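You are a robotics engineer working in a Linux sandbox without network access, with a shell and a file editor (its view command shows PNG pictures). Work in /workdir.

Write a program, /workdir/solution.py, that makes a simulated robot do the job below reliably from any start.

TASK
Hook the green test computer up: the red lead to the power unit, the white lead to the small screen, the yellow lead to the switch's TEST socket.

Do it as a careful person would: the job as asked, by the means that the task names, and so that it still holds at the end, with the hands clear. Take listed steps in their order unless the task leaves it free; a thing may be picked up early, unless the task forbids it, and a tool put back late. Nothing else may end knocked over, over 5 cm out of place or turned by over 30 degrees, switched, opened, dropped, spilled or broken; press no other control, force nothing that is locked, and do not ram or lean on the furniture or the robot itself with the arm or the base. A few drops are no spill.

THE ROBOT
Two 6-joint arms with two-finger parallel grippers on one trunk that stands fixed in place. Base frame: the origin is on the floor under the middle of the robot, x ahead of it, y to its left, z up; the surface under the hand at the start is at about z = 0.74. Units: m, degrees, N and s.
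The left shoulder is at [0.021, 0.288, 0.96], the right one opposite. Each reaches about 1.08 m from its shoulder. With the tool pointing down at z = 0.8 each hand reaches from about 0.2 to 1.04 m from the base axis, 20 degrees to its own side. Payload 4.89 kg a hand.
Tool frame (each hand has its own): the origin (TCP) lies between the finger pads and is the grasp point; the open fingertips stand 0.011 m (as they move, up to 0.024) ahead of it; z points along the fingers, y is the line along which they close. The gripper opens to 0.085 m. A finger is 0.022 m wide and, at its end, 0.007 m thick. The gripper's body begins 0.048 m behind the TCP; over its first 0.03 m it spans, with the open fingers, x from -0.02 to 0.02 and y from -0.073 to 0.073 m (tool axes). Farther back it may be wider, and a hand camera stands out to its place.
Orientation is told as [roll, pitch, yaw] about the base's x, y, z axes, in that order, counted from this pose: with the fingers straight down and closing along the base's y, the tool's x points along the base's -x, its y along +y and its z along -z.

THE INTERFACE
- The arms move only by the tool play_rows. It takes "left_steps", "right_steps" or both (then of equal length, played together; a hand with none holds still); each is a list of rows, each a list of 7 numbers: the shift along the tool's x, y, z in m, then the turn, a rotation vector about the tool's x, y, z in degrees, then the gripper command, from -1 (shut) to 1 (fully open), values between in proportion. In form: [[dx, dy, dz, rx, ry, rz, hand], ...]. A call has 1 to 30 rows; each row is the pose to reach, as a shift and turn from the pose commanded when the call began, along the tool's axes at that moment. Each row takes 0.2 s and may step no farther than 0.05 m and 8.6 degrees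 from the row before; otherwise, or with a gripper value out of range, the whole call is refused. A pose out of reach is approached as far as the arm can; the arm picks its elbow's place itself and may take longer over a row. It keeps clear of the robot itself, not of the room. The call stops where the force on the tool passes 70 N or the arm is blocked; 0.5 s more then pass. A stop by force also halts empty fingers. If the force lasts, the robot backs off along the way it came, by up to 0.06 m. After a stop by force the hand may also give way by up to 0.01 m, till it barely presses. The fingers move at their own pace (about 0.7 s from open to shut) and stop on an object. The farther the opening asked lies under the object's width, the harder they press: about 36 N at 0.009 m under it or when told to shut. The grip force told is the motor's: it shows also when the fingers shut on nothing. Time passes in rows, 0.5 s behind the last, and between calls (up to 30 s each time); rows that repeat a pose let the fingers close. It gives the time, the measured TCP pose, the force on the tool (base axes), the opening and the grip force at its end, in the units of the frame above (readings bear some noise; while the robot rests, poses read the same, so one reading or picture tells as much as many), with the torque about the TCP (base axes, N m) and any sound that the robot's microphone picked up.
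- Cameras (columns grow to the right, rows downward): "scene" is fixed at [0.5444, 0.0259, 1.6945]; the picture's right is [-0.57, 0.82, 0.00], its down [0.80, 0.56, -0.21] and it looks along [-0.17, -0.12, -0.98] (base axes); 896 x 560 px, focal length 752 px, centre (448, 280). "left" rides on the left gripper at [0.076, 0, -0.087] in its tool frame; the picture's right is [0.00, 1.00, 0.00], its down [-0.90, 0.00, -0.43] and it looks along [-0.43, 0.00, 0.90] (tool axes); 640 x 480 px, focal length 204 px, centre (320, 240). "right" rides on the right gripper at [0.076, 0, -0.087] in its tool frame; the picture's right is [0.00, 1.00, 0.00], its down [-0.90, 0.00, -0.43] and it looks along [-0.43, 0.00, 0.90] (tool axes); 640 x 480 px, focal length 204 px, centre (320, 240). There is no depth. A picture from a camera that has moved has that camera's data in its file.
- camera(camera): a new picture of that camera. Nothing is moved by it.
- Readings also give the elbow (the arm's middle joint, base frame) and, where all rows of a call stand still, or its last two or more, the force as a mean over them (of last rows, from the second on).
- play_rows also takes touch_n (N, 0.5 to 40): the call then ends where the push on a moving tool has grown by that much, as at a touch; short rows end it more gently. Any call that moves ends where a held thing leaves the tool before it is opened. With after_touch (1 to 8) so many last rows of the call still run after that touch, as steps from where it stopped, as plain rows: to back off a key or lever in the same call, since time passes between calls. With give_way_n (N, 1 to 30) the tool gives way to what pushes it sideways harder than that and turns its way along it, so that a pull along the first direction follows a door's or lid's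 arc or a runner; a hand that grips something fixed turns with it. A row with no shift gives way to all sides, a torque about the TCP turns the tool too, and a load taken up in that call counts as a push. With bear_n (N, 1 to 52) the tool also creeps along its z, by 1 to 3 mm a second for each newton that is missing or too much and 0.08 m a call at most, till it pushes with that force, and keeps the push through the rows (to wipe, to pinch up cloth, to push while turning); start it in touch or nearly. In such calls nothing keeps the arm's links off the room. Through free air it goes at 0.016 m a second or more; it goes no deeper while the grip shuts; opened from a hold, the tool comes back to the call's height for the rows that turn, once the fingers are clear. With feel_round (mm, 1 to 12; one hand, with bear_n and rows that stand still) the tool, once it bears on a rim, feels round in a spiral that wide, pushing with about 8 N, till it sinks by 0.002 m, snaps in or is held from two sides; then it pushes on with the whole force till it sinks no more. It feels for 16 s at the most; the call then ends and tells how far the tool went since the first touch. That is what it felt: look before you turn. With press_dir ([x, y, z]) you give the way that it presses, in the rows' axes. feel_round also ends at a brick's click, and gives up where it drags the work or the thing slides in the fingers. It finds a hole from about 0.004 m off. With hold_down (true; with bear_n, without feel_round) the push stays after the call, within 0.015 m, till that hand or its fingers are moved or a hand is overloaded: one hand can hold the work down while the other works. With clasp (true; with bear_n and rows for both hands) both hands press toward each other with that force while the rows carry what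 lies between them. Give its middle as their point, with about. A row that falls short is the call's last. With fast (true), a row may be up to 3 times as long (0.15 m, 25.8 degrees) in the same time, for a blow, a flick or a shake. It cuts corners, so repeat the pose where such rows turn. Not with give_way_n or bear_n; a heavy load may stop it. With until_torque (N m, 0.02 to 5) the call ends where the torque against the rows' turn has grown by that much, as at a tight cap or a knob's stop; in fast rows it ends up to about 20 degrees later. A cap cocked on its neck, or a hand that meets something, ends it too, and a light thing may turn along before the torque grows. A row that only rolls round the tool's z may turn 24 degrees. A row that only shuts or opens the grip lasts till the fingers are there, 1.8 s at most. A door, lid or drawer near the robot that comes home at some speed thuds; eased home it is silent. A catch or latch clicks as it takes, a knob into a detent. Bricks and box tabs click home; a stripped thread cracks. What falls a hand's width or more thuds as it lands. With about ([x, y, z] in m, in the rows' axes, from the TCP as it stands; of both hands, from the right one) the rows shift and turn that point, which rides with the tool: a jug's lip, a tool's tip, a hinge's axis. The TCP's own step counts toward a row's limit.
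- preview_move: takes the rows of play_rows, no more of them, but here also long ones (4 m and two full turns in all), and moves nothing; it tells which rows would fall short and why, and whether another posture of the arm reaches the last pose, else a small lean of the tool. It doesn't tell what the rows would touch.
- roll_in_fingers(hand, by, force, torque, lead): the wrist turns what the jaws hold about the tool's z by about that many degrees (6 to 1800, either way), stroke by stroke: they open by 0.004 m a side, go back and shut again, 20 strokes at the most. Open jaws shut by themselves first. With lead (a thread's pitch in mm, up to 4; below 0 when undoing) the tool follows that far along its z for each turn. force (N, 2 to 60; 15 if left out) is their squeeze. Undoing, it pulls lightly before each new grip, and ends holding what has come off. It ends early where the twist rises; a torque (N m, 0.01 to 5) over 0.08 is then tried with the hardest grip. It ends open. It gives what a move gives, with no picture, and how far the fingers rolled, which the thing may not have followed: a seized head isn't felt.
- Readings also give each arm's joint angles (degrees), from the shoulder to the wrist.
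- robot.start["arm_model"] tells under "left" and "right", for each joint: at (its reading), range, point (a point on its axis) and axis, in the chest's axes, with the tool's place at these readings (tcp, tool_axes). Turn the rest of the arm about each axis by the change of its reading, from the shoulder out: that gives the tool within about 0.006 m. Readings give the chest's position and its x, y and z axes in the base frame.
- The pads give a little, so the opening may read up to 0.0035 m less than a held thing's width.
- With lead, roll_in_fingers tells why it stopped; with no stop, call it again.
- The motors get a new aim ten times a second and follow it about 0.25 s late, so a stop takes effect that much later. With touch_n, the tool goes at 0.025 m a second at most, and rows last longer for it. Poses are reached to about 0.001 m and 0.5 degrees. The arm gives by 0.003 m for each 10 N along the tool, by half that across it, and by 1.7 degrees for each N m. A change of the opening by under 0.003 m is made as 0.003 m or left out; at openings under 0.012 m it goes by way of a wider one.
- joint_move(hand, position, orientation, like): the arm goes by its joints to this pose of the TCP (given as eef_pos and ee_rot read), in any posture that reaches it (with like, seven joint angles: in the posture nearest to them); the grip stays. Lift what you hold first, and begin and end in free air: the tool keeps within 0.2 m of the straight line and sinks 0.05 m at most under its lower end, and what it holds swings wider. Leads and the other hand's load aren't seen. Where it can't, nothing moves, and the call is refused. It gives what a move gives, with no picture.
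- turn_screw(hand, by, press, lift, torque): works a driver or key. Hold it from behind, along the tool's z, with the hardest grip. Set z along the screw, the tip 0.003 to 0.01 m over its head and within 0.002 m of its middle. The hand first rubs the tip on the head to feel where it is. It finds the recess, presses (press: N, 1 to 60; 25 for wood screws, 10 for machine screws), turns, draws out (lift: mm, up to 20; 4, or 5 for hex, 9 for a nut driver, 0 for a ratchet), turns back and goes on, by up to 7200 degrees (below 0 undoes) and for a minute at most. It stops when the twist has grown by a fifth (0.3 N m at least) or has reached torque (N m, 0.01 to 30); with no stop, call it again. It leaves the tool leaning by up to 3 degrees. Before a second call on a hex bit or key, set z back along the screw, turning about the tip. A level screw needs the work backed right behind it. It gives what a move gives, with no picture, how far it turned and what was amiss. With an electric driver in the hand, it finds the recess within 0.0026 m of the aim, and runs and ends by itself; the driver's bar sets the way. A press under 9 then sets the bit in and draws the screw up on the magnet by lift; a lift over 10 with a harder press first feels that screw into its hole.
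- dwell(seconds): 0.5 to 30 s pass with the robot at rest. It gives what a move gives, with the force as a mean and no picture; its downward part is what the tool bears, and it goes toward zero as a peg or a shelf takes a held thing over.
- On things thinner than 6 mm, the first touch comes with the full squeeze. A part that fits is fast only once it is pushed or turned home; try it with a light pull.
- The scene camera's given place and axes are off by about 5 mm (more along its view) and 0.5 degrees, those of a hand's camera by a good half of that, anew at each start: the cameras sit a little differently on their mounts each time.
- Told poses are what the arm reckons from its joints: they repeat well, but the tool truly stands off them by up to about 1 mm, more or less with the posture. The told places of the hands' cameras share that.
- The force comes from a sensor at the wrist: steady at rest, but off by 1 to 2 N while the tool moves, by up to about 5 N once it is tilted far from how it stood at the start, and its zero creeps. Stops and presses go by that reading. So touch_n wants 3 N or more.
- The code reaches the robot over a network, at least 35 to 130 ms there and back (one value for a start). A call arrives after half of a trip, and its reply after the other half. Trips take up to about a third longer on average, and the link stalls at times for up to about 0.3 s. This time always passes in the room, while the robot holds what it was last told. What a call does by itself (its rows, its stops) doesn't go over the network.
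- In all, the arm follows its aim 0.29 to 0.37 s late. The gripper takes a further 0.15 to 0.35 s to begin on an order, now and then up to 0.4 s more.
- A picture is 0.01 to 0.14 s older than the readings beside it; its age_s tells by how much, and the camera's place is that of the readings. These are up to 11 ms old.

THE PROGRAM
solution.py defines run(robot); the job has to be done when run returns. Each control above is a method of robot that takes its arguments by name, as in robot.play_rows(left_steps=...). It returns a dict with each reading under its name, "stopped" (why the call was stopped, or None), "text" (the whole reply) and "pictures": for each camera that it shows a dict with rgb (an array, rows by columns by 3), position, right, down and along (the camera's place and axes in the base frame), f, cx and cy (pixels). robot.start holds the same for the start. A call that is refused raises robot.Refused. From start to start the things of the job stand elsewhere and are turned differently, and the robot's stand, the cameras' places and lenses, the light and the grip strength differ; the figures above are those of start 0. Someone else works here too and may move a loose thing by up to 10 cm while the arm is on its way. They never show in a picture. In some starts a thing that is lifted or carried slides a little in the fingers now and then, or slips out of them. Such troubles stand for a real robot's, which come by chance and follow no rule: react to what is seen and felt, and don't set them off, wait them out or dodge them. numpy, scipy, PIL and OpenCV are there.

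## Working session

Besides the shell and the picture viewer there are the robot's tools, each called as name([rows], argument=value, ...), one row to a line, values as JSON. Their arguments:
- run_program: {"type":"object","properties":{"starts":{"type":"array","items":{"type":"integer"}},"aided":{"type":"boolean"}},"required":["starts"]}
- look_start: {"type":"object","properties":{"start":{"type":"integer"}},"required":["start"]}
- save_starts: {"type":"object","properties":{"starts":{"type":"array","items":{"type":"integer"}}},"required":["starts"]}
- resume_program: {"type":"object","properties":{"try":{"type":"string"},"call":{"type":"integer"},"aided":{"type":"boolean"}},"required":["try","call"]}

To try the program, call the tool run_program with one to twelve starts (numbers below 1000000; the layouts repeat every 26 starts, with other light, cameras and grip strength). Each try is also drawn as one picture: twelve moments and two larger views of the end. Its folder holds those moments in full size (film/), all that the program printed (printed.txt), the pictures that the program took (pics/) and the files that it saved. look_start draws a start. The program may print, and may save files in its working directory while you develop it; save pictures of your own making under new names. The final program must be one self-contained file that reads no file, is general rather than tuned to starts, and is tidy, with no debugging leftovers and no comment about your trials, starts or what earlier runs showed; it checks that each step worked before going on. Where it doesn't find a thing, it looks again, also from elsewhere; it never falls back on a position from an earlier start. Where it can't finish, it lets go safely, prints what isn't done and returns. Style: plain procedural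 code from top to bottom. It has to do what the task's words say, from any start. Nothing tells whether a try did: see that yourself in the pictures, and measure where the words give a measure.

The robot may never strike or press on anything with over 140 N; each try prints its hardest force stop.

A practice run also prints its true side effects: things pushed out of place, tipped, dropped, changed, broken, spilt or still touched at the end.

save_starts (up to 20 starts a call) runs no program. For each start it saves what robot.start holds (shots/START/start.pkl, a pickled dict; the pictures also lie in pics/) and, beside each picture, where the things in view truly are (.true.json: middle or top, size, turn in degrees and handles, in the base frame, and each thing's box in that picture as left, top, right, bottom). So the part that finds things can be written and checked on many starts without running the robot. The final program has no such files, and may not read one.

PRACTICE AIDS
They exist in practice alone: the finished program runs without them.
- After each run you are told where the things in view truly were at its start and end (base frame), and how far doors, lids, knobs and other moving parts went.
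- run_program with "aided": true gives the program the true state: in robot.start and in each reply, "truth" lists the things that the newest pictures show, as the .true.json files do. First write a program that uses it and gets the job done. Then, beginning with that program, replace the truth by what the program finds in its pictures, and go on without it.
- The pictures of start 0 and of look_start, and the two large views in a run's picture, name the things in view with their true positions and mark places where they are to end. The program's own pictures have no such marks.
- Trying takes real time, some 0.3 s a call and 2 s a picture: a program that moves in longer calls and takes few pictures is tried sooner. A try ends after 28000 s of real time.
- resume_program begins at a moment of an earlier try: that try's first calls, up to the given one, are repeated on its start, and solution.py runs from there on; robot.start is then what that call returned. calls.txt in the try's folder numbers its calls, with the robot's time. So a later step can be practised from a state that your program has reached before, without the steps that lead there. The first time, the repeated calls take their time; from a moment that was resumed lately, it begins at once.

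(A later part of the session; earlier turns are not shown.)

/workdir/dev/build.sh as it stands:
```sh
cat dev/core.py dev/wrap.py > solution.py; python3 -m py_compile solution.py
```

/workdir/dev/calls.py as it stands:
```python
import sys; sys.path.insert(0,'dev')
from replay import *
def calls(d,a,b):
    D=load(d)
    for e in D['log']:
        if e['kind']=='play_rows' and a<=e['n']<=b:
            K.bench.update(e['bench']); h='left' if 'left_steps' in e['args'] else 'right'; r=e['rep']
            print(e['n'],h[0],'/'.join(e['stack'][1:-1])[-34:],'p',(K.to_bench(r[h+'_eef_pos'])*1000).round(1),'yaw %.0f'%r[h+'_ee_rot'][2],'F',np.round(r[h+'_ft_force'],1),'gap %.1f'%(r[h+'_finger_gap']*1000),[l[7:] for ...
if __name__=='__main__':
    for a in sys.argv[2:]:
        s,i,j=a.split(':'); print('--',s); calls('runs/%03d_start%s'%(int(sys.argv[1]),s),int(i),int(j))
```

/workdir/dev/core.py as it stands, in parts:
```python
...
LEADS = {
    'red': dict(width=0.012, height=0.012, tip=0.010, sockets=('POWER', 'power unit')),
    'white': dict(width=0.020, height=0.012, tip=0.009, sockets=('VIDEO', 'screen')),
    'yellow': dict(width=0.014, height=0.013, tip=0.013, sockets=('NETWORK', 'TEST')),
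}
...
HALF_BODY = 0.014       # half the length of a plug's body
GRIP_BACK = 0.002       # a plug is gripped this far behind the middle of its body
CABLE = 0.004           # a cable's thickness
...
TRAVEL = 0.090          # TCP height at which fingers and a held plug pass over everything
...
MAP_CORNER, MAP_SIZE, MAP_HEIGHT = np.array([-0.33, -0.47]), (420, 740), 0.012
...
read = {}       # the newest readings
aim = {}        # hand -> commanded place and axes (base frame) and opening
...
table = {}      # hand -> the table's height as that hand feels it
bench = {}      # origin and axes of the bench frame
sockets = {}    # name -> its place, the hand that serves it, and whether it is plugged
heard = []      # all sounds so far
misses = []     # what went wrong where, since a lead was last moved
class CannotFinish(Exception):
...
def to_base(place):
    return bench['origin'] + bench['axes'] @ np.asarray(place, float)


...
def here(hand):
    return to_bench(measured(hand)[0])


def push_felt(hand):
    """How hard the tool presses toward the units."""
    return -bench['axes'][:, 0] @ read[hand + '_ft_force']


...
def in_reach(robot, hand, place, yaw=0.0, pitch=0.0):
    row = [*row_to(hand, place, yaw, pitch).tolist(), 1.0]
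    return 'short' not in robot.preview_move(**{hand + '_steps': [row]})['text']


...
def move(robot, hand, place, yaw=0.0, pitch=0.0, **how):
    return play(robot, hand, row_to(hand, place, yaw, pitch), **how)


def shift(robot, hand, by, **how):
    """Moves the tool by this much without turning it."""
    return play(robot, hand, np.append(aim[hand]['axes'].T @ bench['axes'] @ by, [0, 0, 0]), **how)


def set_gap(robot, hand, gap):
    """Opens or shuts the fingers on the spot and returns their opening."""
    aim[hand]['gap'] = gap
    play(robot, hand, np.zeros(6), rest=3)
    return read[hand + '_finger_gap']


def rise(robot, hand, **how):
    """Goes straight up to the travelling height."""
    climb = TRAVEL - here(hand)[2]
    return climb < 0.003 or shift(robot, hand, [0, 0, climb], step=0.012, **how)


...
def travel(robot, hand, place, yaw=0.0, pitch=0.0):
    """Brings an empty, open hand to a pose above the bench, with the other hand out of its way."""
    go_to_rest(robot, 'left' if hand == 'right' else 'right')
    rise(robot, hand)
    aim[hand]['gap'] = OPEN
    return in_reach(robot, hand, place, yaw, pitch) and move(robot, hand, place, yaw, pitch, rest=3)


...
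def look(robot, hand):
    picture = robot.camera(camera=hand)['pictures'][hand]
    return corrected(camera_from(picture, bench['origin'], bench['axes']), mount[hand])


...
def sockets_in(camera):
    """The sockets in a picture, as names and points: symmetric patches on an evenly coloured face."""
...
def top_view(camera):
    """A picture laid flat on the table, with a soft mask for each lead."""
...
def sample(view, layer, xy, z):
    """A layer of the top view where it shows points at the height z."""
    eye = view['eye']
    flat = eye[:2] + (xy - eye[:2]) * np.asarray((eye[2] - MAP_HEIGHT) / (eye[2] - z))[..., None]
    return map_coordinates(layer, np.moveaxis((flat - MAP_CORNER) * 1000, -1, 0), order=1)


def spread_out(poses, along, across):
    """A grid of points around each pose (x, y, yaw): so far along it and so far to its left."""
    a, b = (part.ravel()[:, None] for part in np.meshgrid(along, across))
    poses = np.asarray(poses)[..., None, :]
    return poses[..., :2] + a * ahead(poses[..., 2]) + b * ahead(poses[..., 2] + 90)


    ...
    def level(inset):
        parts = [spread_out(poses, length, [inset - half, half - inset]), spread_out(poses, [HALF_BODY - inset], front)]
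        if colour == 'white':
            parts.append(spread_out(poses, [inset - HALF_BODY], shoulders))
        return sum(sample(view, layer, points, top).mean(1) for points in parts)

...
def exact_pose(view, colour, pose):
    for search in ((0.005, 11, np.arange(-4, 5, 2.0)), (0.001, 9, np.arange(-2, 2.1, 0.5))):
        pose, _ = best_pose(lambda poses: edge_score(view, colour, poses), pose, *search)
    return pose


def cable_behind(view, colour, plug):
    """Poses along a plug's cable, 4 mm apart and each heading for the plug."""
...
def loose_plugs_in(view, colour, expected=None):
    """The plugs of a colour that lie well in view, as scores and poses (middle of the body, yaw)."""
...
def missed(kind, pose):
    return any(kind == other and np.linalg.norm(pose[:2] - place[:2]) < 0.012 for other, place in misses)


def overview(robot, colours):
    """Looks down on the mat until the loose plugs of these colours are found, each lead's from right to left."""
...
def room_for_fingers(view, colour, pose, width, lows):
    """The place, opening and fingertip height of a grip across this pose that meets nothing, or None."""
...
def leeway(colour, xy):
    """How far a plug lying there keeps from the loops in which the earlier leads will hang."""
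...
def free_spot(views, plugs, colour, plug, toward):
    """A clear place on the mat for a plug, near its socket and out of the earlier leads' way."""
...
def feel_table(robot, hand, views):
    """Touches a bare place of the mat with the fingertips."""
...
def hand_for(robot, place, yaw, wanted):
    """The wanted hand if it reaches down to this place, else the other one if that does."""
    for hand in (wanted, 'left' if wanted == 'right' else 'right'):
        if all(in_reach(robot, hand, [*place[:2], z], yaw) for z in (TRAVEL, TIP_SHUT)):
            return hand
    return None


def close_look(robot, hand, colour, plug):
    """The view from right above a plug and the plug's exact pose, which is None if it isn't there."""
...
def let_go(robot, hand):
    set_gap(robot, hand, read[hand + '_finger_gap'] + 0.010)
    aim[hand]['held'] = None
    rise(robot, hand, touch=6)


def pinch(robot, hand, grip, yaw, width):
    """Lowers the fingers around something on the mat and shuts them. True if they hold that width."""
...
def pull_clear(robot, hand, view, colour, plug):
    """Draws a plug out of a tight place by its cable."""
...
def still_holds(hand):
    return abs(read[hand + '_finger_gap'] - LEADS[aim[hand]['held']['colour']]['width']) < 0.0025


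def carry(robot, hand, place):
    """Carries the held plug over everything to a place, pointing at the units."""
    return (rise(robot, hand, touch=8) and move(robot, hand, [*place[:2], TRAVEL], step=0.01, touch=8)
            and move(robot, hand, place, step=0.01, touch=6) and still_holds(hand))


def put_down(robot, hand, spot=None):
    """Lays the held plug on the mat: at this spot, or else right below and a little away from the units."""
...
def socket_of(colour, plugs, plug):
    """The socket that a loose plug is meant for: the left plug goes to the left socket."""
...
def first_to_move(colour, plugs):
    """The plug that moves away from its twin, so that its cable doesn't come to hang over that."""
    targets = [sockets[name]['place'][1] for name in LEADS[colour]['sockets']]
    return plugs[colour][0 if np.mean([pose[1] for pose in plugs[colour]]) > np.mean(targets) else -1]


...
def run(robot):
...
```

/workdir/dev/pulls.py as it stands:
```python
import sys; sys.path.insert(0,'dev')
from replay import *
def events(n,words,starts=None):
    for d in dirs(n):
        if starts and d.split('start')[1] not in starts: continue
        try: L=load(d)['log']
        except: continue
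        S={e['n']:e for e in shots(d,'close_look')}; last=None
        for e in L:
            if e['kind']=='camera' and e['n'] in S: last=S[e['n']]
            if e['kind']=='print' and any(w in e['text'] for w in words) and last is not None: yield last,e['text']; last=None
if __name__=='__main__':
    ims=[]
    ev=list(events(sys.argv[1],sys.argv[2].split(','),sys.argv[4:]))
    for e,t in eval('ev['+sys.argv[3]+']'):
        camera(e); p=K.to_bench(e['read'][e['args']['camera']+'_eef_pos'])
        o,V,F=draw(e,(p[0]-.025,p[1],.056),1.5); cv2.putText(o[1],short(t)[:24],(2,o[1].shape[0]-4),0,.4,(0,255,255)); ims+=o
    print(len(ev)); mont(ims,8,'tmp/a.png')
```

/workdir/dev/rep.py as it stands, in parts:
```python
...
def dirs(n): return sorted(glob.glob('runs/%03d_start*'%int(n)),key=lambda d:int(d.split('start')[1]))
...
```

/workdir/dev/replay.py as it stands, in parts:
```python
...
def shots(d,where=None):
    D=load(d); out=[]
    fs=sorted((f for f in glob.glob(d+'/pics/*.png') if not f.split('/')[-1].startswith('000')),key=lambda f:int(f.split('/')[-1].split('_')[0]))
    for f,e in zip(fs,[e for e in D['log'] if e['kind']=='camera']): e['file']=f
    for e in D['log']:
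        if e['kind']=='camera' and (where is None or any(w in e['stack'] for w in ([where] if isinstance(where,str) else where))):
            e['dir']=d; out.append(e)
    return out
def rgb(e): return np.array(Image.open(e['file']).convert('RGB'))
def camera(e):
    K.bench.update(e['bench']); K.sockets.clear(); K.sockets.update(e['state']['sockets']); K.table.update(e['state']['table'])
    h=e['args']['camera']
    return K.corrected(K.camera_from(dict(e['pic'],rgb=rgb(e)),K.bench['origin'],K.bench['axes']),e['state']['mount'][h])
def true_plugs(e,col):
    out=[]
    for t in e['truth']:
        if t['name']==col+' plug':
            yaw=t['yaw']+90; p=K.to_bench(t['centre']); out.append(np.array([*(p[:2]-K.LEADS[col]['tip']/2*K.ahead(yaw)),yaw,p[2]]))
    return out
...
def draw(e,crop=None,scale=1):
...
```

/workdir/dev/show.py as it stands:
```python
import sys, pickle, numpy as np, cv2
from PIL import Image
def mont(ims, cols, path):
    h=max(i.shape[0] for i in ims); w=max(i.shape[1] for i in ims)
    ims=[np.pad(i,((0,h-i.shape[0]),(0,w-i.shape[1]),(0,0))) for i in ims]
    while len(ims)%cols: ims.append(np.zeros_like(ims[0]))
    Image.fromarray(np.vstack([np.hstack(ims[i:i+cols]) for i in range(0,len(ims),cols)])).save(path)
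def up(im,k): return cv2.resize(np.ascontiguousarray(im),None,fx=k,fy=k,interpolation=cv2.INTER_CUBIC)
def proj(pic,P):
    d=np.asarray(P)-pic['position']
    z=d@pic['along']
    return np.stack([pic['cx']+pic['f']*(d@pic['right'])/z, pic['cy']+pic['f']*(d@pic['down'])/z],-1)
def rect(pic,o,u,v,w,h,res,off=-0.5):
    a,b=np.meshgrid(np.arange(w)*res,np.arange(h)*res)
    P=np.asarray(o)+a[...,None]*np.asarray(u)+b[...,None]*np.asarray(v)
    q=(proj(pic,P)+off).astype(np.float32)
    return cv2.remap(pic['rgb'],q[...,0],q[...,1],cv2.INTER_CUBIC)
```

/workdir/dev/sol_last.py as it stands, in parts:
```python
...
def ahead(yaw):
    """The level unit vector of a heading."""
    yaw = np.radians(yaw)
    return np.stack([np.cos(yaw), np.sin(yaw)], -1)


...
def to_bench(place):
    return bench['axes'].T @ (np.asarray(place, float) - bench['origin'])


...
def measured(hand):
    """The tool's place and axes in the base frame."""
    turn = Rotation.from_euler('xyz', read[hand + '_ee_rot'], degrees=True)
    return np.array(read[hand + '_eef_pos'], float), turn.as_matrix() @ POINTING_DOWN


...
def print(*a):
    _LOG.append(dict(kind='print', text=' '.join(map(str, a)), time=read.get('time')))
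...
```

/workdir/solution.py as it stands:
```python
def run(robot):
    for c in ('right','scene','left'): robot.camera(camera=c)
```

View /workdir/tmp/a.png

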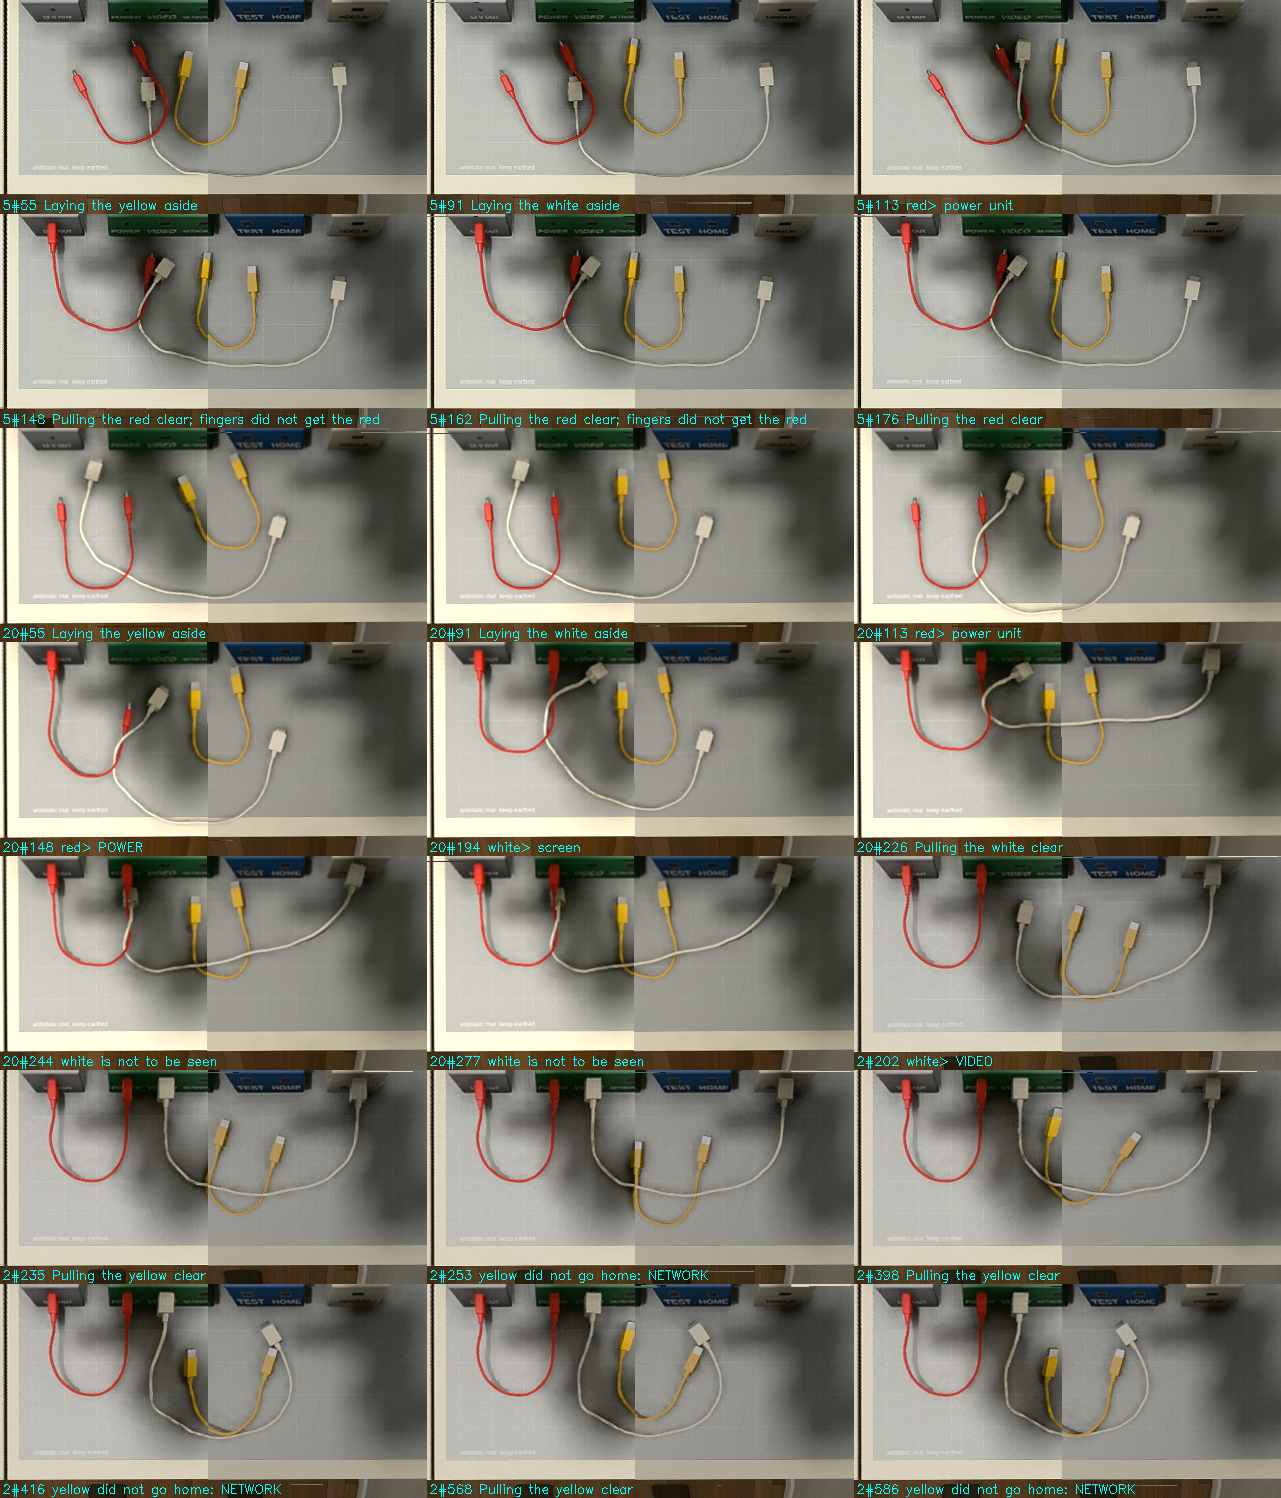

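```bash
cd /workdir && ls runs/011_start1/pics runs/011_start1/film; python3 - <<'E'
import sys,glob; sys.path.insert(0,'dev')
from show import *
fs=sorted(glob.glob('runs/011_start1/pics/*.png'))
r=np.array(Image.open([f for f in fs if 'right' in f][-1]).convert('RGB')); l=np.array(Image.open([f for f in fs if 'left' in f][-1]).convert('RGB'))
s=np.array(Image.open([f for f in fs if 'scene' in f][-1]).convert('RGB'))
mont([r,s[:480,150:790]],2,'tmp/a.png')
E
python3 dev/calls.py 10 2:262:300
```

```text
runs/011_start1/film:
00_0s.png
01_23s.png
02_40s.png
03_67s.png
04_96s.png
05_115s.png
06_153s.png
07_184s.png
08_232s.png
09_290s.png
10_342s.png
11_397s.png

runs/011_start1/pics:
300_right.json
300_right.png
301_scene.json
301_scene.png
302_left.json
302_left.png
-- 2
263 r pick_up/pinch/move p [-104.4  -75.7   90. ] yaw -4 F [0.2 0.1 0. ] gap 28.5  
264 r pick_up/pinch/move p [-104.2  -75.6   25.4] yaw -4 F [-0.2  0.1  0.2] gap 28.5  
265 r pick_up/pinch/set_gap p [-104.1  -75.6   25.5] yaw -4 F [0.  0.2 0.4] gap 14.0  
267 r push_home/carry/rise/shift p [-104.4  -75.8   89.8] yaw -4 F [ 0.  -0.2 -0.1] gap 14.0  
268 r push_home/carry/move p [-36.  -52.5  90.1] yaw 0 F [-0.8  0.3 -0.1] gap 14.0  
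269 r push_home/carry/move p [-36.1 -52.6  54.7] yaw -0 F [ 0.2 -0.1  0.8] gap 14.0  
271 r push_home/move p [-32.2 -51.9  54.9] yaw 0 F [ 0.  -0.4 -0.2] gap 14.0  
272 r push_home/move p [-32.4 -52.7  54.9] yaw -0 F [ 0.6  0.2 -0.4] gap 14.0  
273 r push_home/move p [-32.4 -52.6  54.9] yaw 0 F [ 0.6 -0.4 -0.3] gap 14.0  
274 r push_home/shift p [-30.2 -52.3  55. ] yaw 0 F [0.4 0.  0.2] gap 14.0  
275 r push_home/shift p [-28.  -51.6  54.7] yaw 0 F [-0.8  0.1 -0.3] gap 14.0  
276 r push_home/shift p [-27.2 -52.1  54.1] yaw 0 F [-2.7  0.8 -1.1] gap 14.0  
277 r push_home/shift p [-25.1 -52.2  52.6] yaw -0 F [-4.  -1.2 -2.1] gap 14.0  
278 r push_home/shift p [-25.3 -52.2  52.1] yaw -0 F [-10.9  -0.2  -2.4] gap 14.0  
279 r push_home/shift p [-25.1 -52.2  52.2] yaw -0 F [-16.5  -1.8  -0.1] gap 14.0  
280 r push_home/shift p [-24.7 -52.2  52.4] yaw -0 F [-21.2  -0.7   1.1] gap 14.0  
281 r push_home/shift p [-24.4 -52.1  52.7] yaw -0 F [-28.6  -2.5   2.7] gap 14.0  
282 r push_home/shift p [-24.  -52.1  52.9] yaw -0 F [-31.5  -3.3   2.8] gap 14.0  
283 r push_home/shift p [-22.3 -52.2  52.6] yaw -0 F [-34.2  -2.7   2. ] gap 14.0  
284 r push_home/move p [-31.6 -52.5  54.3] yaw -0 F [ 0.4 -0.1 -0.1] gap 14.0  
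285 r push_home/move p [-31.6 -52.6  56.2] yaw -0 F [ 0.1  0.2 -0.6] gap 14.0  
286 r push_home/shift p [-29.9 -52.4  56.5] yaw -0 F [ 0.3 -0.3 -0.3] gap 14.0  
287 r push_home/shift p [-27.9 -51.8  56.2] yaw -0 F [-0.2  0.1 -0.6] gap 14.0  
288 r push_home/shift p [-26.9 -52.3  56. ] yaw -0 F [-2.9 -0.4 -0.9] gap 14.0  
289 r push_home/shift p [-26.6 -52.3  55.5] yaw 0 F [-7.1  0.7 -0.3] gap 14.0  
290 r push_home/shift p [-24.1 -52.3  53.3] yaw -0 F [-6.8 -0.5 -3.7] gap 14.0  
291 r push_home/shift p [-23.9 -52.2  52.6] yaw -0 F [-12.3  -0.8  -3.5] gap 14.0  
292 r push_home/shift p [-23.7 -52.2  52.7] yaw -0 F [-17.7  -2.4  -0.8] gap 14.0  
293 r push_home/shift p [-23.5 -52.2  52.9] yaw -0 F [-21.2  -1.1  -0.3] gap 14.0  
294 r push_home/shift p [-22.6 -52.1  53.3] yaw -0 F [-27.5  -2.6   0.5] gap 14.0  
295 r push_home/shift p [-22.3 -52.   53.4] yaw -0 F [-30.7  -3.5   0.5] gap 14.0  
296 r push_home/shift p [-21.4 -52.   53.3] yaw -0 F [-35.   -2.6   1.1] gap 14.0  
297 r push_home/move p [-32.4 -52.3  55.5] yaw -0 F [ 0.7 -0.2 -0.1] gap 14.0  
298 r push_home/move p [-32.3 -52.2  53.3] yaw -0 F [ 0.6 -0.2  0. ] gap 14.0  
299 r push_home/shift p [-30.2 -52.3  52.7] yaw -0 F [-0.2 -0.1 -0.4] gap 14.0  
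300 r push_home/shift p [-28.5 -51.9  52.9] yaw -0 F [-0.1 -0.6 -0.8] gap 14.0  
```

View /workdir/tmp/a.png

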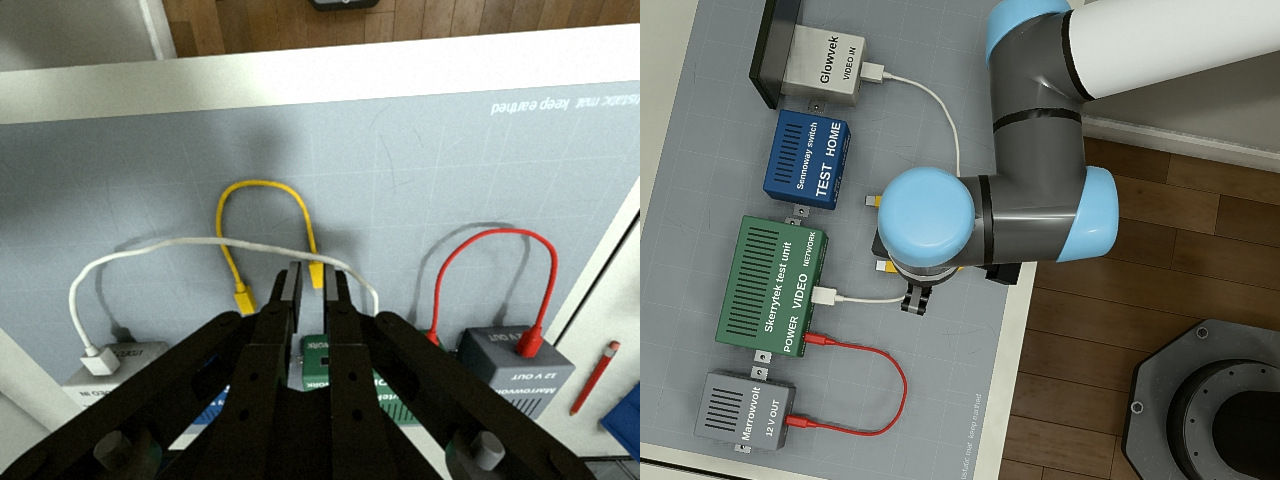

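```bash
cd /workdir && cp dev/sol_last.py solution.py && cat > dev/t.py <<'E'
import sys; sys.path.insert(0,'dev')
from replay import *
S=shots('runs/010_start2')
ims=[]
for e in S:
    if e['n']>240 and e['stack'][-2:] in (['push_home','look'],['pick_up','look']):
        im=rgb(e)[205:305,270:370][::-1,::-1]; im=up(np.clip(im*1.4,0,255).astype(np.uint8),2.6); cv2.putText(im,'%d %s'%(e['n'],e['stack'][-2]),(2,12),0,.45,(0,255,255)); ims.append(im)
        camera(e); h=e['args']['camera']
        print(e['n'],(K.to_bench(e['read'][h+'_eef_pos'])*1000).round(1),[( (K.to_bench(t['centre'])*1000).round(0).tolist(),t['yaw'],t['tilt'],t['foot_top_z']) for t in e['truth'] if t['name']=='yellow plug'])
mont(ims,5,'tmp/a.png')
E
python3 dev/t.py; python3 dev/calls.py 10 2:815:842 | cut -c1-120
```

```text
266 [-104.1  -75.6   25.5] [([-94.0, -76.0, 7.0], -94.0, 90, [0.74, 0.753]), ([-87.0, -175.0, 6.0], -103.0, 90, [0.74, 0.753])]
270 [-36.1 -52.6  54.7] [([-27.0, -52.0, 33.0], -90.0, 109, [0.76, 0.786]), ([-82.0, -175.0, 6.0], -131.0, 90, [0.74, 0.753])]
429 [-92.4 -44.4  25.2] [([-87.0, -44.0, 13.0], -84.0, 108, [0.74, 0.765]), ([-84.0, -164.0, 6.0], -108.0, 90, [0.74, 0.753])]
433 [-35.9 -52.8  54.3] [([-30.0, -53.0, 42.0], -91.0, 108, [0.769, 0.794]), ([-82.0, -157.0, 7.0], -123.0, 85, [0.739, 0.756])]
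599 [-92.1 -53.5  25.2] [([-87.0, -53.0, 14.0], -93.0, 109, [0.741, 0.767]), ([-85.0, -155.0, 6.0], -104.0, 90, [0.74, 0.753])]
603 [-36.3 -52.1  54.3] [([-31.0, -52.0, 43.0], -91.0, 109, [0.77, 0.796]), ([-83.0, -149.0, 8.0], -119.0, 85, [0.739, 0.756])]
790 [-113.  -139.3   25.7] [([-128.0, -38.0, 14.0], -77.0, 110, [0.74, 0.768]), ([-103.0, -139.0, 7.0], -89.0, 90, [0.74, 0.753])]
794 [ -35.9 -138.4   54.3] [([-123.0, -27.0, 7.0], -38.0, 91, [0.74, 0.754]), ([-26.0, -138.0, 34.0], -90.0, 91, [0.767, 0.781])]
826 [-129.9  -34.8   25.5] [([-124.0, -26.0, 7.0], -37.0, 90, [0.74, 0.753]), ([-7.0, -138.0, 36.0], -90.0, 92, [0.769, 0.783])]
830 [-35.9 -52.2  54.5] [([-25.0, -52.0, 36.0], -90.0, 92, [0.768, 0.783]), ([-7.0, -138.0, 36.0], -90.0, 91, [0.769, 0.783])]
-- 2
815 r overview/<genexpr>/travel/move p [ -70.3 -209.6  199.7] yaw -0 F [-0.2  0.1 -1.3] gap 85.3  
820 r pick_up/close_look/travel/move p [-127.3  -33.4   89.4] yaw 45 F [-0.7 -0.7 -0.9] gap 85.3  
823 r pick_up/pinch/move p [-129.9  -34.1   89.9] yaw 54 F [-0.2 -0.6 -1.5] gap 27.5  
824 r pick_up/pinch/move p [-129.9  -34.8   25.6] yaw 54 F [-0.7 -0.5 -0.8] gap 27.5  
825 r pick_up/pinch/set_gap p [-129.9  -34.8   25.5] yaw 54 F [-0.7 -0.4 -0.8] gap 14.0  
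827 r push_home/carry/rise/shift p [-129.8  -34.9   89.7] yaw 54 F [-0.4 -0.2 -1.6] gap 14.0  
828 r push_home/carry/move p [-35.8 -52.6  90.3] yaw 0 F [-0.7  0.4 -0.6] gap 14.0  
829 r push_home/carry/move p [-35.9 -52.2  54.5] yaw 0 F [-0.5  0.1 -1. ] gap 14.0  
831 r push_home/move p [-32.2 -51.6  54.6] yaw 0 F [-0.5 -0.3 -0.9] gap 14.0  
832 r push_home/move p [-32.2 -51.6  54.6] yaw 0 F [-0.7 -0.2 -1.2] gap 14.0  
833 r push_home/move p [-31.9 -52.5  54.9] yaw 0 F [-0.7  0.1 -1.1] gap 14.0  
834 r push_home/shift p [-29.8 -52.3  54.9] yaw 0 F [-1.2 -0.1 -1.3] gap 14.0  
835 r push_home/shift p [-28.7 -52.7  54.2] yaw -0 F [-1.9 -0.3 -2.9] gap 14.0  
836 r push_home/shift p [-27.5 -52.2  54.6] yaw -0 F [-3.4 -1.2 -2.4] gap 14.0  
837 r push_home/shift p [-26.3 -52.2  54.4] yaw -0 F [-5.9  0.3 -2.2] gap 14.0  
838 r push_home/shift p [-23.6 -52.3  54.4] yaw -0 F [-6.2 -0.7 -0.7] gap 14.0  
839 r push_home/shift p [-22.9 -52.3  54.4] yaw -0 F [-9.9 -1.2  0.5] gap 14.0  
840 r push_home/shift p [-22.2 -52.   54.4] yaw -0 F [-12.5  -1.2   1.6] gap 14.0  
841 r push_home/shift p [-18.4 -52.4  54.5] yaw -0 F [-9.4 -0.6  0.4] gap 14.0 ['snap'] 
842 r push_home/move p [-18.5 -52.5  54.2] yaw -0 F [ 5.   0.7 -2.1] gap 14.0  
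```

View /workdir/tmp/a.png

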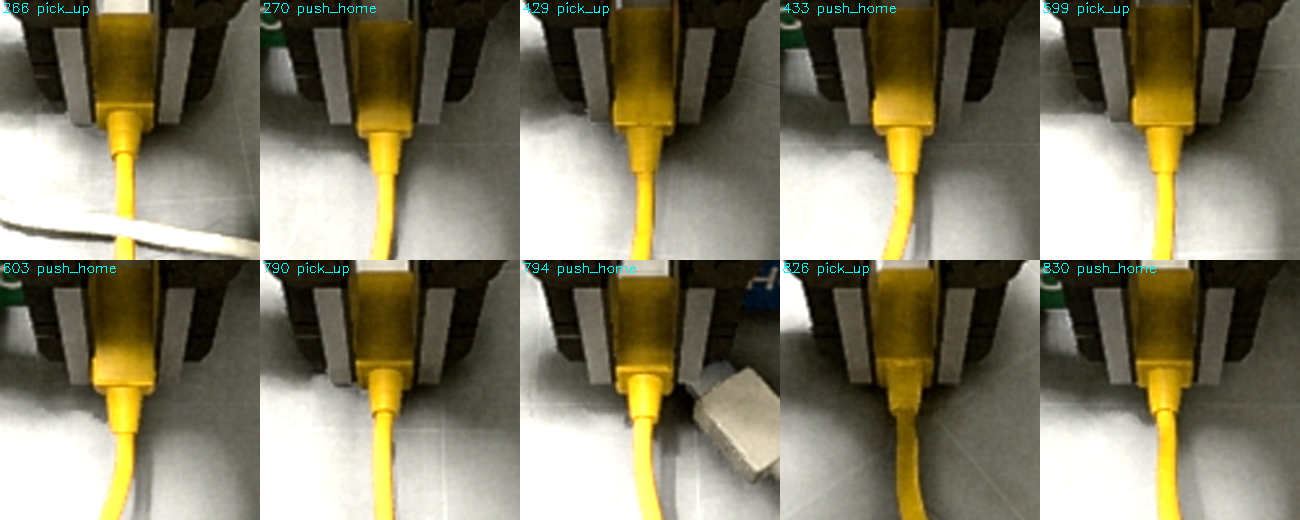

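```bash
cd /workdir && cat > dev/slides.py <<'E'
import sys; sys.path.insert(0,'dev')
from replay import *
def inhand(e):
    K.bench.update(e['bench']); h=e['args']['camera']; p=np.array(e['read'][h+'_eef_pos']); yaw=e['read'][h+'_ee_rot'][2]
    T=[t for t in e['truth'] if 'plug' in t['name']]
    if not T: return None
    t=min(T,key=lambda t:np.linalg.norm(np.array(t['centre'])-p+[0,0,.018])); d=np.array(t['centre'])-p
    return t['name'][0],d[:2]@K.ahead(yaw)*1000,d[2]*1000,t['tilt']-90
if __name__=='__main__':
  for n in sys.argv[1:]:
    for d in dirs(n):
        out=[]; a=None
        for e in shots(d):
            if e['stack'][-2:]==['pick_up','look']: a=inhand(e)
            elif e['stack'][-2:]==['push_home','look']:
                b=inhand(e)
                if a and b: out.append('%s(%.0f %.0f %d>%d)'%(a[0],b[1]-a[1],b[2]-a[2],a[3],b[3]))
        print(d[5:],*out)
E
python3 dev/slides.py 9 10
```

```text
009_start0 r(-1 0 0>0) r(0 0 0>-1)
009_start1 r(-0 -0 0>0) r(0 0 0>0) w(-0 1 0>0) w(-0 0 0>0) y(0 -1 0>0)
009_start3 r(-0 -1 0>3) r(-0 0 0>0)
009_start10 r(0 -0 -1>-1) r(-0 0 0>0)
009_start17
009_start18 r(0 0 0>0) r(1 0 0>0)
009_start20
009_start24 r(0 1 0>0) r(-0 1 0>0) w(-1 -0 0>0)
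010_start0 r(1 0 0>0) r(-0 0 0>-1) w(1 -0 0>0) w(-1 1 0>0) y(1 -1 0>0) y(0 -0 0>0)
010_start1 r(-0 -1 0>0) r(-0 1 0>0) w(0 0 0>0) w(0 -0 0>0) y(0 -1 0>0) y(1 -0 0>0)
010_start2 r(0 0 2>2) r(-0 0 0>0) w(-0 -0 0>0) w(-0 0 0>0) y(-1 -3 0>19) y(1 -0 18>18) y(0 -0 19>19) y(-0 -2 0>1) y(-0 0 0>2)
010_start3 r(-1 -0 0>0) r(0 -0 0>0) w(-0 1 0>-1) w(-0 -0 0>3) y(-0 -0 0>0) y(0 -1 0>0)
010_start5 r(0 -0 0>0)
010_start9 r(1 -0 0>0) r(-0 0 0>0) w(-1 0 0>0) w(0 -0 0>0) y(0 -0 0>0) y(0 -0 0>0)
010_start10 r(-1 -1 0>0) r(0 0 -1>-1) w(0 -0 0>0) w(0 1 0>0) y(0 -0 -1>-1) y(0 -1 0>0)
010_start15 r(-0 -0 0>0) r(0 0 -1>0) w(1 -0 0>0) w(-0 0 0>0) y(0 0 2>2) y(-0 -0 0>0)
010_start16 r(1 -0 1>0) r(0 0 -1>-1) w(-0 -0 0>0) w(-0 -0 -1>0) y(-0 -1 0>0) y(-0 -1 0>6)
010_start17 r(-0 -0 0>0) r(-0 0 0>0) w(-1 0 0>0) w(0 -0 0>0) y(-0 -0 -1>-1) y(1 -1 0>0)
010_start20 r(1 0 0>1) r(-0 0 1>1) w(0 0 0>0)
010_start24 r(1 -0 -1>-1) r(-0 -0 0>0) w(-1 0 0>0) w(1 0 0>0) y(-1 0 0>0) y(0 -1 0>0)
```

```bash
cd /workdir && cp dev/core.py dev/core_v2.py && cat > dev/ed.py <<'E'
class Ed:
    def __init__(s,p='dev/core.py'): s.p=p; s.s=open(p).read()
    def between(s,a,b,new):
        i=s.s.index(a); j=s.s.index(b,i) if b else len(s.s); s.s=s.s[:i]+new+s.s[j:]
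    def rep(s,a,b):
        assert s.s.count(a)==1,(s.s.count(a),a); s.s=s.s.replace(a,b)
    def save(s): open(s.p,'w').write(s.s)
E
python3 - <<'E'
import sys; sys.path.insert(0,'dev')
from ed import Ed
e=Ed()
e.rep("    for _ in range(35):\n        rays","    for _ in range(45):\n        rays")
e.rep('''def best_apart(found):''','''def cables_of(view, colours):
    """The long stretches in the masks of these leads, without glints and metal tips."""
    cables = np.zeros(MAP_SIZE, np.float32)
    for colour in colours:
        _, labels, stats, _ = cv2.connectedComponentsWithStats((view[colour] > 0.55).astype(np.uint8))
        is_long = np.hypot(stats[:, cv2.CC_STAT_WIDTH], stats[:, cv2.CC_STAT_HEIGHT]) > 50
        cables[is_long[labels] & (labels > 0)] = 1
    return cables


def covered_stretch(view, colour, cable, by):
    """The number of a cable's poses up to the last place where the other lead lies on it."""
    if not cable:
        return 0
    above = sample(view, view[by] - view[colour], spread_out(cable, np.linspace(-0.002, 0.002, 5), [0.0]), 0.003)
    return 1 + max(np.nonzero(above.max(1) > 0.3)[0], default=-1)


def pinned_by(views, colour, plug, lane):
    """The earlier lead that lies both on a plug's cable and across its way: lifting the plug would knot the two."""
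    view = min(views[:2], key=lambda v: abs(v['eye'][1] - plug[1]))
    cable = cable_behind(view, colour, plug)
    way = np.linspace(plug[:2], [-0.06, lane], 200)
    for earlier in leads_before(colour):
        if covered_stretch(view, colour, cable, earlier) and sample(view, cables_of(view, [earlier]), way, 0.015).max() > 0.5:
            return earlier
    return None


def best_apart(found):''')
e.rep('''    others = np.max([view[c] for c in LEADS if c != colour], 0)
    earlier = np.max([view[c] for c in leads_before(colour)] + [np.zeros_like(every)], 0) * bool(seats)
''','''    others = cables_of(view, [c for c in LEADS if c != colour])
    earlier = cables_of(view, [c for c in leads_before(colour) if is_home(c)])
''')
e.rep("hanging[hanging > 0.006]) > 0.65).sum() < 6","hanging[hanging > 0.006]) > 0.5).sum() < 6")
e.rep('''def leads_before(colour):''','''def is_home(colour):
    return all(sockets[name]['plugged'] for name in LEADS[colour]['sockets'])


def leads_before(colour):''')
e.between("def pull_clear(","def still_holds(",'''def pull_cable(robot, hand, view, colour, poses, reach, side=None):
    """Grips a cable at the first of these poses with room and draws it on. False if there is no room."""
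    for pose in poses:
        grip = None if missed('cable', pose) else room_for_fingers(view, colour, pose, CABLE, [0.0008])
        yaw = (pose[2] + 90) % 180 - 90
        if grip and pose[0] > -0.24 and in_reach(robot, hand, [*grip[0], TRAVEL], yaw):
            print(f'Pulling the {colour} plug clear by its cable.')
            misses.append(('cable', pose))
            if pinch(robot, hand, grip, yaw, CABLE - 0.001):
                start, away = here(hand), -ahead(pose[2])
                back = np.clip(pose[0] + reach * away[0], -0.23, -0.06) - pose[0]
                aside = (side or np.sign(away[1])) * np.sqrt(max(reach ** 2 - back ** 2, 0))
                if shift(robot, hand, [back, aside, 0.003], step=0.006, touch=4):
                    misses.clear()
                # The fingers leave the way they came, so that no cable they have pushed stays caught on them.
                set_gap(robot, hand, CABLE + 0.010)
                shift(robot, hand, [*(0.2 * (start - here(hand))[:2]), 0.014], step=0.006, touch=4)
                shift(robot, hand, [*(0.5 * (start - here(hand))[:2]), 0.02], step=0.006, touch=4)
                rise(robot, hand, touch=4)
            return True
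    return False


def pull_through(robot, hand, colour, expected, by, lane):
    """Draws a plug out from under another lead. False if its cable can't be gripped beyond that lead."""
    view, plug = close_look(robot, hand, colour, expected)
    cable = [] if plug is None else cable_behind(view, colour, plug)
    covered = covered_stretch(view, colour, cable, by)
    return covered > 0 and pull_cable(robot, hand, view, colour, cable[covered + 4:],
                                      min(0.004 * covered + 0.06, 0.11), np.sign(lane - plug[1]))


def pick_up(robot, hand, colour, expected):
    """Grips a plug by its body. Where there is no room for that, it is pulled clear instead."""
    lead = LEADS[colour]
    view, plug = close_look(robot, hand, colour, expected)
    if plug is None:
        print(f'The {colour} plug is not where it was seen.')
        misses.append(('nothing', expected))
        return False
    middle = np.append(plug[:2] - GRIP_BACK * ahead(plug[2]), plug[2])
    grip = room_for_fingers(view, colour, middle, lead['width'], [0.0008, CABLE + 0.0006])
    if grip is None or missed('body', plug) or not in_reach(robot, hand, [*grip[0], TRAVEL], plug[2]):
        cable = cable_behind(view, colour, plug)[2:]
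        if pull_cable(robot, hand, view, colour, cable, max(0.035, plug[0] + 0.06)) or plug[0] > -0.03:
            return False
        grip = grip or (middle[:2], lead['width'] + 0.005, CABLE + 0.0006)
    if not pinch(robot, hand, grip, plug[2], lead['width']):
        print(f'The fingers did not get the {colour} plug.')
        misses.append(('body', plug))
        return False
    misses.clear()
    aim[hand]['held'] = dict(colour=colour, over=here(hand)[2] - table[hand] - lead['height'] / 2)
    look(robot, hand)
    return True


''')
e.between("def put_down(","# ---------------------------------------------------------------- the job",'''def put_down(robot, hand, spot=None):
    """Lays the held plug on the mat: at this spot, or else right below and a little away from the units."""
    held = aim[hand]['held']
    if still_holds(hand):
        z = table[hand] + held['over'] + LEADS[held['colour']]['height'] / 2
        if spot is None:
            shift(robot, hand, [min(0, -0.06 - here(hand)[0]), 0, 0], step=0.01, touch=6)
        else:
            carry(robot, hand, [*spot, z + 0.015])
        if not shift(robot, hand, [0, 0, z - here(hand)[2]], step=0.005, touch=4) and still_holds(hand):
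            # A plug that has tipped in the fingers meets the mat early; pressed down in a light grip it comes level.
            set_gap(robot, hand, read[hand + '_finger_gap'] - 0.002)
            shift(robot, hand, [0, 0, z - here(hand)[2]], step=0.002, touch=25)
    let_go(robot, hand)


def holds_fast(robot, hand):
    """Tries a plug in its socket with a light pull, and then takes the strain off."""
    start = here(hand)
    move(robot, hand, start - [0.001, 0, 0], step=0.003, rest=2)
    while push_felt(hand) > -2 and here(hand)[0] > start[0] - 0.0015 and aim[hand]['place'][0] > to_base(start)[0] - 0.004:
        shift(robot, hand, [-0.0004, 0, 0], rest=2)
    fast = push_felt(hand) <= -2 and here(hand)[0] > start[0] - 0.0015 and still_holds(hand)
    move(robot, hand, here(hand), step=0.002)
    return fast


def push_home(robot, hand, name):
    """Pushes the held plug into a socket, trying a little aside where it meets the rim. True if it holds."""
    held = aim[hand]['held']
    tip = LEADS[held['colour']]['tip']
    at_mouth = sockets[name]['place'] + [-GRIP_BACK - HALF_BODY - tip, 0, held['over']]
    if not carry(robot, hand, at_mouth - [0.007, 0, 0]):
        return False
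    look(robot, hand)
    for left, up in ((0, 0), (0, 1), (0, -1), (1, 0), (-1, 0), (0, 2)):
        front = at_mouth + [-0.003, 0.0018 * left, 0.0018 * up]
        for _ in range(3):
            move(robot, hand, front, step=0.003, rest=2)
            if np.linalg.norm((here(hand) - front)[1:]) < 0.0005:
                break
        sounds = len(heard)
        for _ in range(16):
            shift(robot, hand, [0.002, 0, 0], step=0.001)
            depth, force = here(hand)[0] - at_mouth[0], push_felt(hand)
            snapped = any('snap' in sound for sound in heard[sounds:])
            if snapped or force > (28 if depth > 0.003 else 14) or not still_holds(hand):
                break
        if (snapped or depth > tip - 0.0015) and holds_fast(robot, hand):
            return True
        move(robot, hand, front, step=0.002)
        if depth > 0.004 or not still_holds(hand):
            break
    return False


''')
e.between("def plug_in_the_way(","def run(robot):",'''def lane_of(colour, plugs, plug):
    return sockets[socket_of(colour, plugs, plug)]['place'][1]


def plug_in_the_way(views, plugs):
    """A plug of a later lead that lies where an earlier one will hang, or its twin if that must make room."""
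    for colour in reversed(list(plugs)[1:]):
        for plug in plugs[colour]:
            lane = lane_of(colour, plugs, plug)
            if leeway(colour, plug) < 0:
                by = pinned_by(views, colour, plug, lane)
                if by is None or is_home(by):
                    twin = first_to_move(colour, plugs)
                    return colour, twin if (twin[1] - lane) * np.sign(twin[1] - plug[1]) < 0.05 else plug
    return None


def handle(robot, views, plugs, colour, plug, plug_in, may_knot):
    """Takes one step with a plug: frees it, lays it near its socket, or plugs it in."""
    name, lane = socket_of(colour, plugs, plug), lane_of(colour, plugs, plug)
    hand = hand_for(robot, plug, np.clip(plug[2], -45, 45), sockets[name]['hand'])
    if hand is None:
        raise CannotFinish(f'the {colour} plug lies out of reach')
    if hand not in table:
        feel_table(robot, hand, views)
    by = None if may_knot else pinned_by(views, colour, plug, lane)
    if by and pull_through(robot, hand, colour, plug, by, lane) or not pick_up(robot, hand, colour, plug):
        return
    if not plug_in or hand != sockets[name]['hand']:
        print(f'Laying the {colour} plug aside.')
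        put_down(robot, hand, free_spot(views, plugs, colour, plug, lane))
    elif push_home(robot, hand, name):
        let_go(robot, hand)
        sockets[name]['plugged'] = True
        print(f'The {colour} plug is home: {name}.')
    else:
        print(f'The {colour} plug did not go home: {name}.')
        put_down(robot, hand)


def connect(robot, colour):
    names = LEADS[colour]['sockets']
    clearings = steps = 0
    while not is_home(colour):
        steps += 1
        if steps > 12:
            raise CannotFinish(f'the {colour} lead would not go in')
        plugged = sum(sockets[name]['plugged'] for name in names)
        later = [c for c in LEADS if colour in leads_before(c) and not is_home(c) and clearings < 7 and not plugged]
        views, plugs = overview(robot, [colour] + later)
        in_the_way = plug_in_the_way(views, plugs)
        if in_the_way:
            clearings, steps = clearings + 1, 0
            handle(robot, views, plugs, *in_the_way, plug_in=False, may_knot=clearings > 5)
        elif plugs[colour]:
            handle(robot, views, plugs, colour, first_to_move(colour, plugs), plug_in=True, may_knot=steps > 5)
        else:
            print(f'The {colour} plug is not to be seen.')
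            misses.clear()
            steps += 3
        if sum(sockets[name]['plugged'] for name in names) > plugged:
            steps = 0


def check_sockets(robot):
    """Looks at each socket that has been plugged; one that shows its empty mouth has lost its plug."""
    for name, socket in sorted(sockets.items(), key=lambda pair: pair[1]['place'][1]):
        if socket['plugged'] and travel(robot, socket['hand'], [0.012, socket['place'][1], TRAVEL + 0.01], pitch=-25):
            if any(np.linalg.norm(point - socket['place']) < 0.004 for _, point in sockets_in(look(robot, socket['hand']))):
                print(f'The plug has come out again: {name}.')
                socket['plugged'] = False
    heard.clear()


def hook_up(robot):
    for _ in range(8):
        colour = next((colour for colour in LEADS if not is_home(colour)), None)
        if colour is None:
            return
        connect(robot, colour)
        if all(map(is_home, LEADS)) or any('pop' in sound for sound in heard):
            check_sockets(robot)


''')
e.rep('''        for colour in LEADS:
            connect(robot, colour)
''','''        hook_up(robot)
''')
e.save()
E
cat > dev/t.py <<'E'
import sys; sys.path.insert(0,'dev')
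from replay import *
for d in dirs(10):
    S=shots(d,'overview')[:2]; V=[K.top_view(camera(e)) for e in S]; out=[]
    for col in ('white','yellow'):
        for t in true_plugs(S[0],col)+[t for t in true_plugs(S[1],col) if t[1]<-.2 and len(true_plugs(S[0],col))<2]:
            v=min(V,key=lambda v:abs(v['eye'][1]-t[1])); c=K.cable_behind(v,col,t[:3])
            for by in K.leads_before(col):
                if not c: continue
                a=K.sample(v,v[by]-v[col],K.spread_out(c,np.linspace(-.002,.002,5),[0.]),.003).max(1)
                if a.max()>-.5 and K.sample(v,v[by],K.spread_out(c,[0.],[-.005,.005]),.003).max()>.5: out.append('%s@%.0f under %s %.2f at %d/%d %s'%(col[0],t[1]*1000,by[0],a.max(),a.argmax(),len(c),K.pinned_by(V,col,t[:3],0 if col=='white' else -.052)))
    print(d[9:],out)
# the needless pulls
from pulls import events
n=0;r=[]
for e,t in events(10,['Pulling the yellow']):
    V=K.top_view(camera(e)); p=K.to_bench(e['read'][e['args']['camera']+'_eef_pos'])
    F=[q for s,q in K.loose_plugs_in(V,'yellow',p) if np.linalg.norm(q[:2]-p[:2])<.025]; q=K.exact_pose(V,'yellow',F[0])
    g=K.room_for_fingers(V,'yellow',np.append(q[:2]-.002*K.ahead(q[2]),q[2]),.014,[.0008,.0046])
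    r.append('%s#%d:%s'%(e['dir'][14:],e['n'],g and '%.0f/%.0f'%(g[1]*1000,g[2]*1000)))
print(*r)
E
python3 dev/t.py
```

```text
start0 []
start1 []
start2 []
start3 ['w@100 under r -0.25 at 29/31 None']
start5 []
start9 []
start10 ['w@89 under r -0.15 at 18/19 None']
start15 ['w@90 under r 1.00 at 31/45 None', 'y@37 under r 1.00 at 19/45 None', 'y@-47 under r 1.00 at 30/45 None']
start16 ['w@92 under r 1.00 at 18/45 None', 'y@-158 under w 1.00 at 35/45 None']
start17 []
start20 ['w@99 under r 0.96 at 41/45 None']
start24 []
0#276:28/1 0#294:28/1 0#312:28/1 0#364:None 0#382:None 0#422:28/1 1#253:None 1#305:28/1 2#243:28/1 2#406:None 2#576:None 2#749:None 2#767:None 3#254:28/1 3#272:28/1 3#290:28/1 9#205:None 9#223:28/1 9#241:None 10#230:None 10#248:28/1 10#266:28/1 15#272:None 15#290:28/1 15#342:28/1 16#241:28/1 17#105:None 17#359:28/1 17#411:None 24#325:28/1 24#343:28/1 24#361:28/1
```

```bash
cd /workdir && cat > dev/t.py <<'E'
import sys; sys.path.insert(0,'dev')
from replay import *
ims=[]
for s in (5,10,24,2,0,3):
    e=shots('runs/010_start%d'%s,'overview')[0]; o,V,F=draw(e,(-.13,.07,.11),1.5)
    for sc,p in F['white']:
        c=K.cable_behind(V,'white',p)
        for q in c: 
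            e0=V['eye']; f=e0[:2]+(q[:2]-e0[:2])*(e0[2]-.012)/(e0[2]-.003)
            cv2.circle(o[1],(int((.11-(f[1]-.07))*1500),int((.11-(f[0]+.13))*1500)),1,(0,120,255),-1)
    ims+=o
for s,n in ((1,253),(2,767),(9,205),(17,411)):
    e=[e for e in shots('runs/010_start%d'%s,'close_look') if e['n']==n][0]; camera(e); p=K.to_bench(e['read']['right_eef_pos'])
    o,V,F=draw(e,(p[0]-.03,p[1],.11),1.5); ims+=o[1:]
mont(ims,4,'tmp/a.png')
E
python3 dev/t.py
```

```text
(no output)
```

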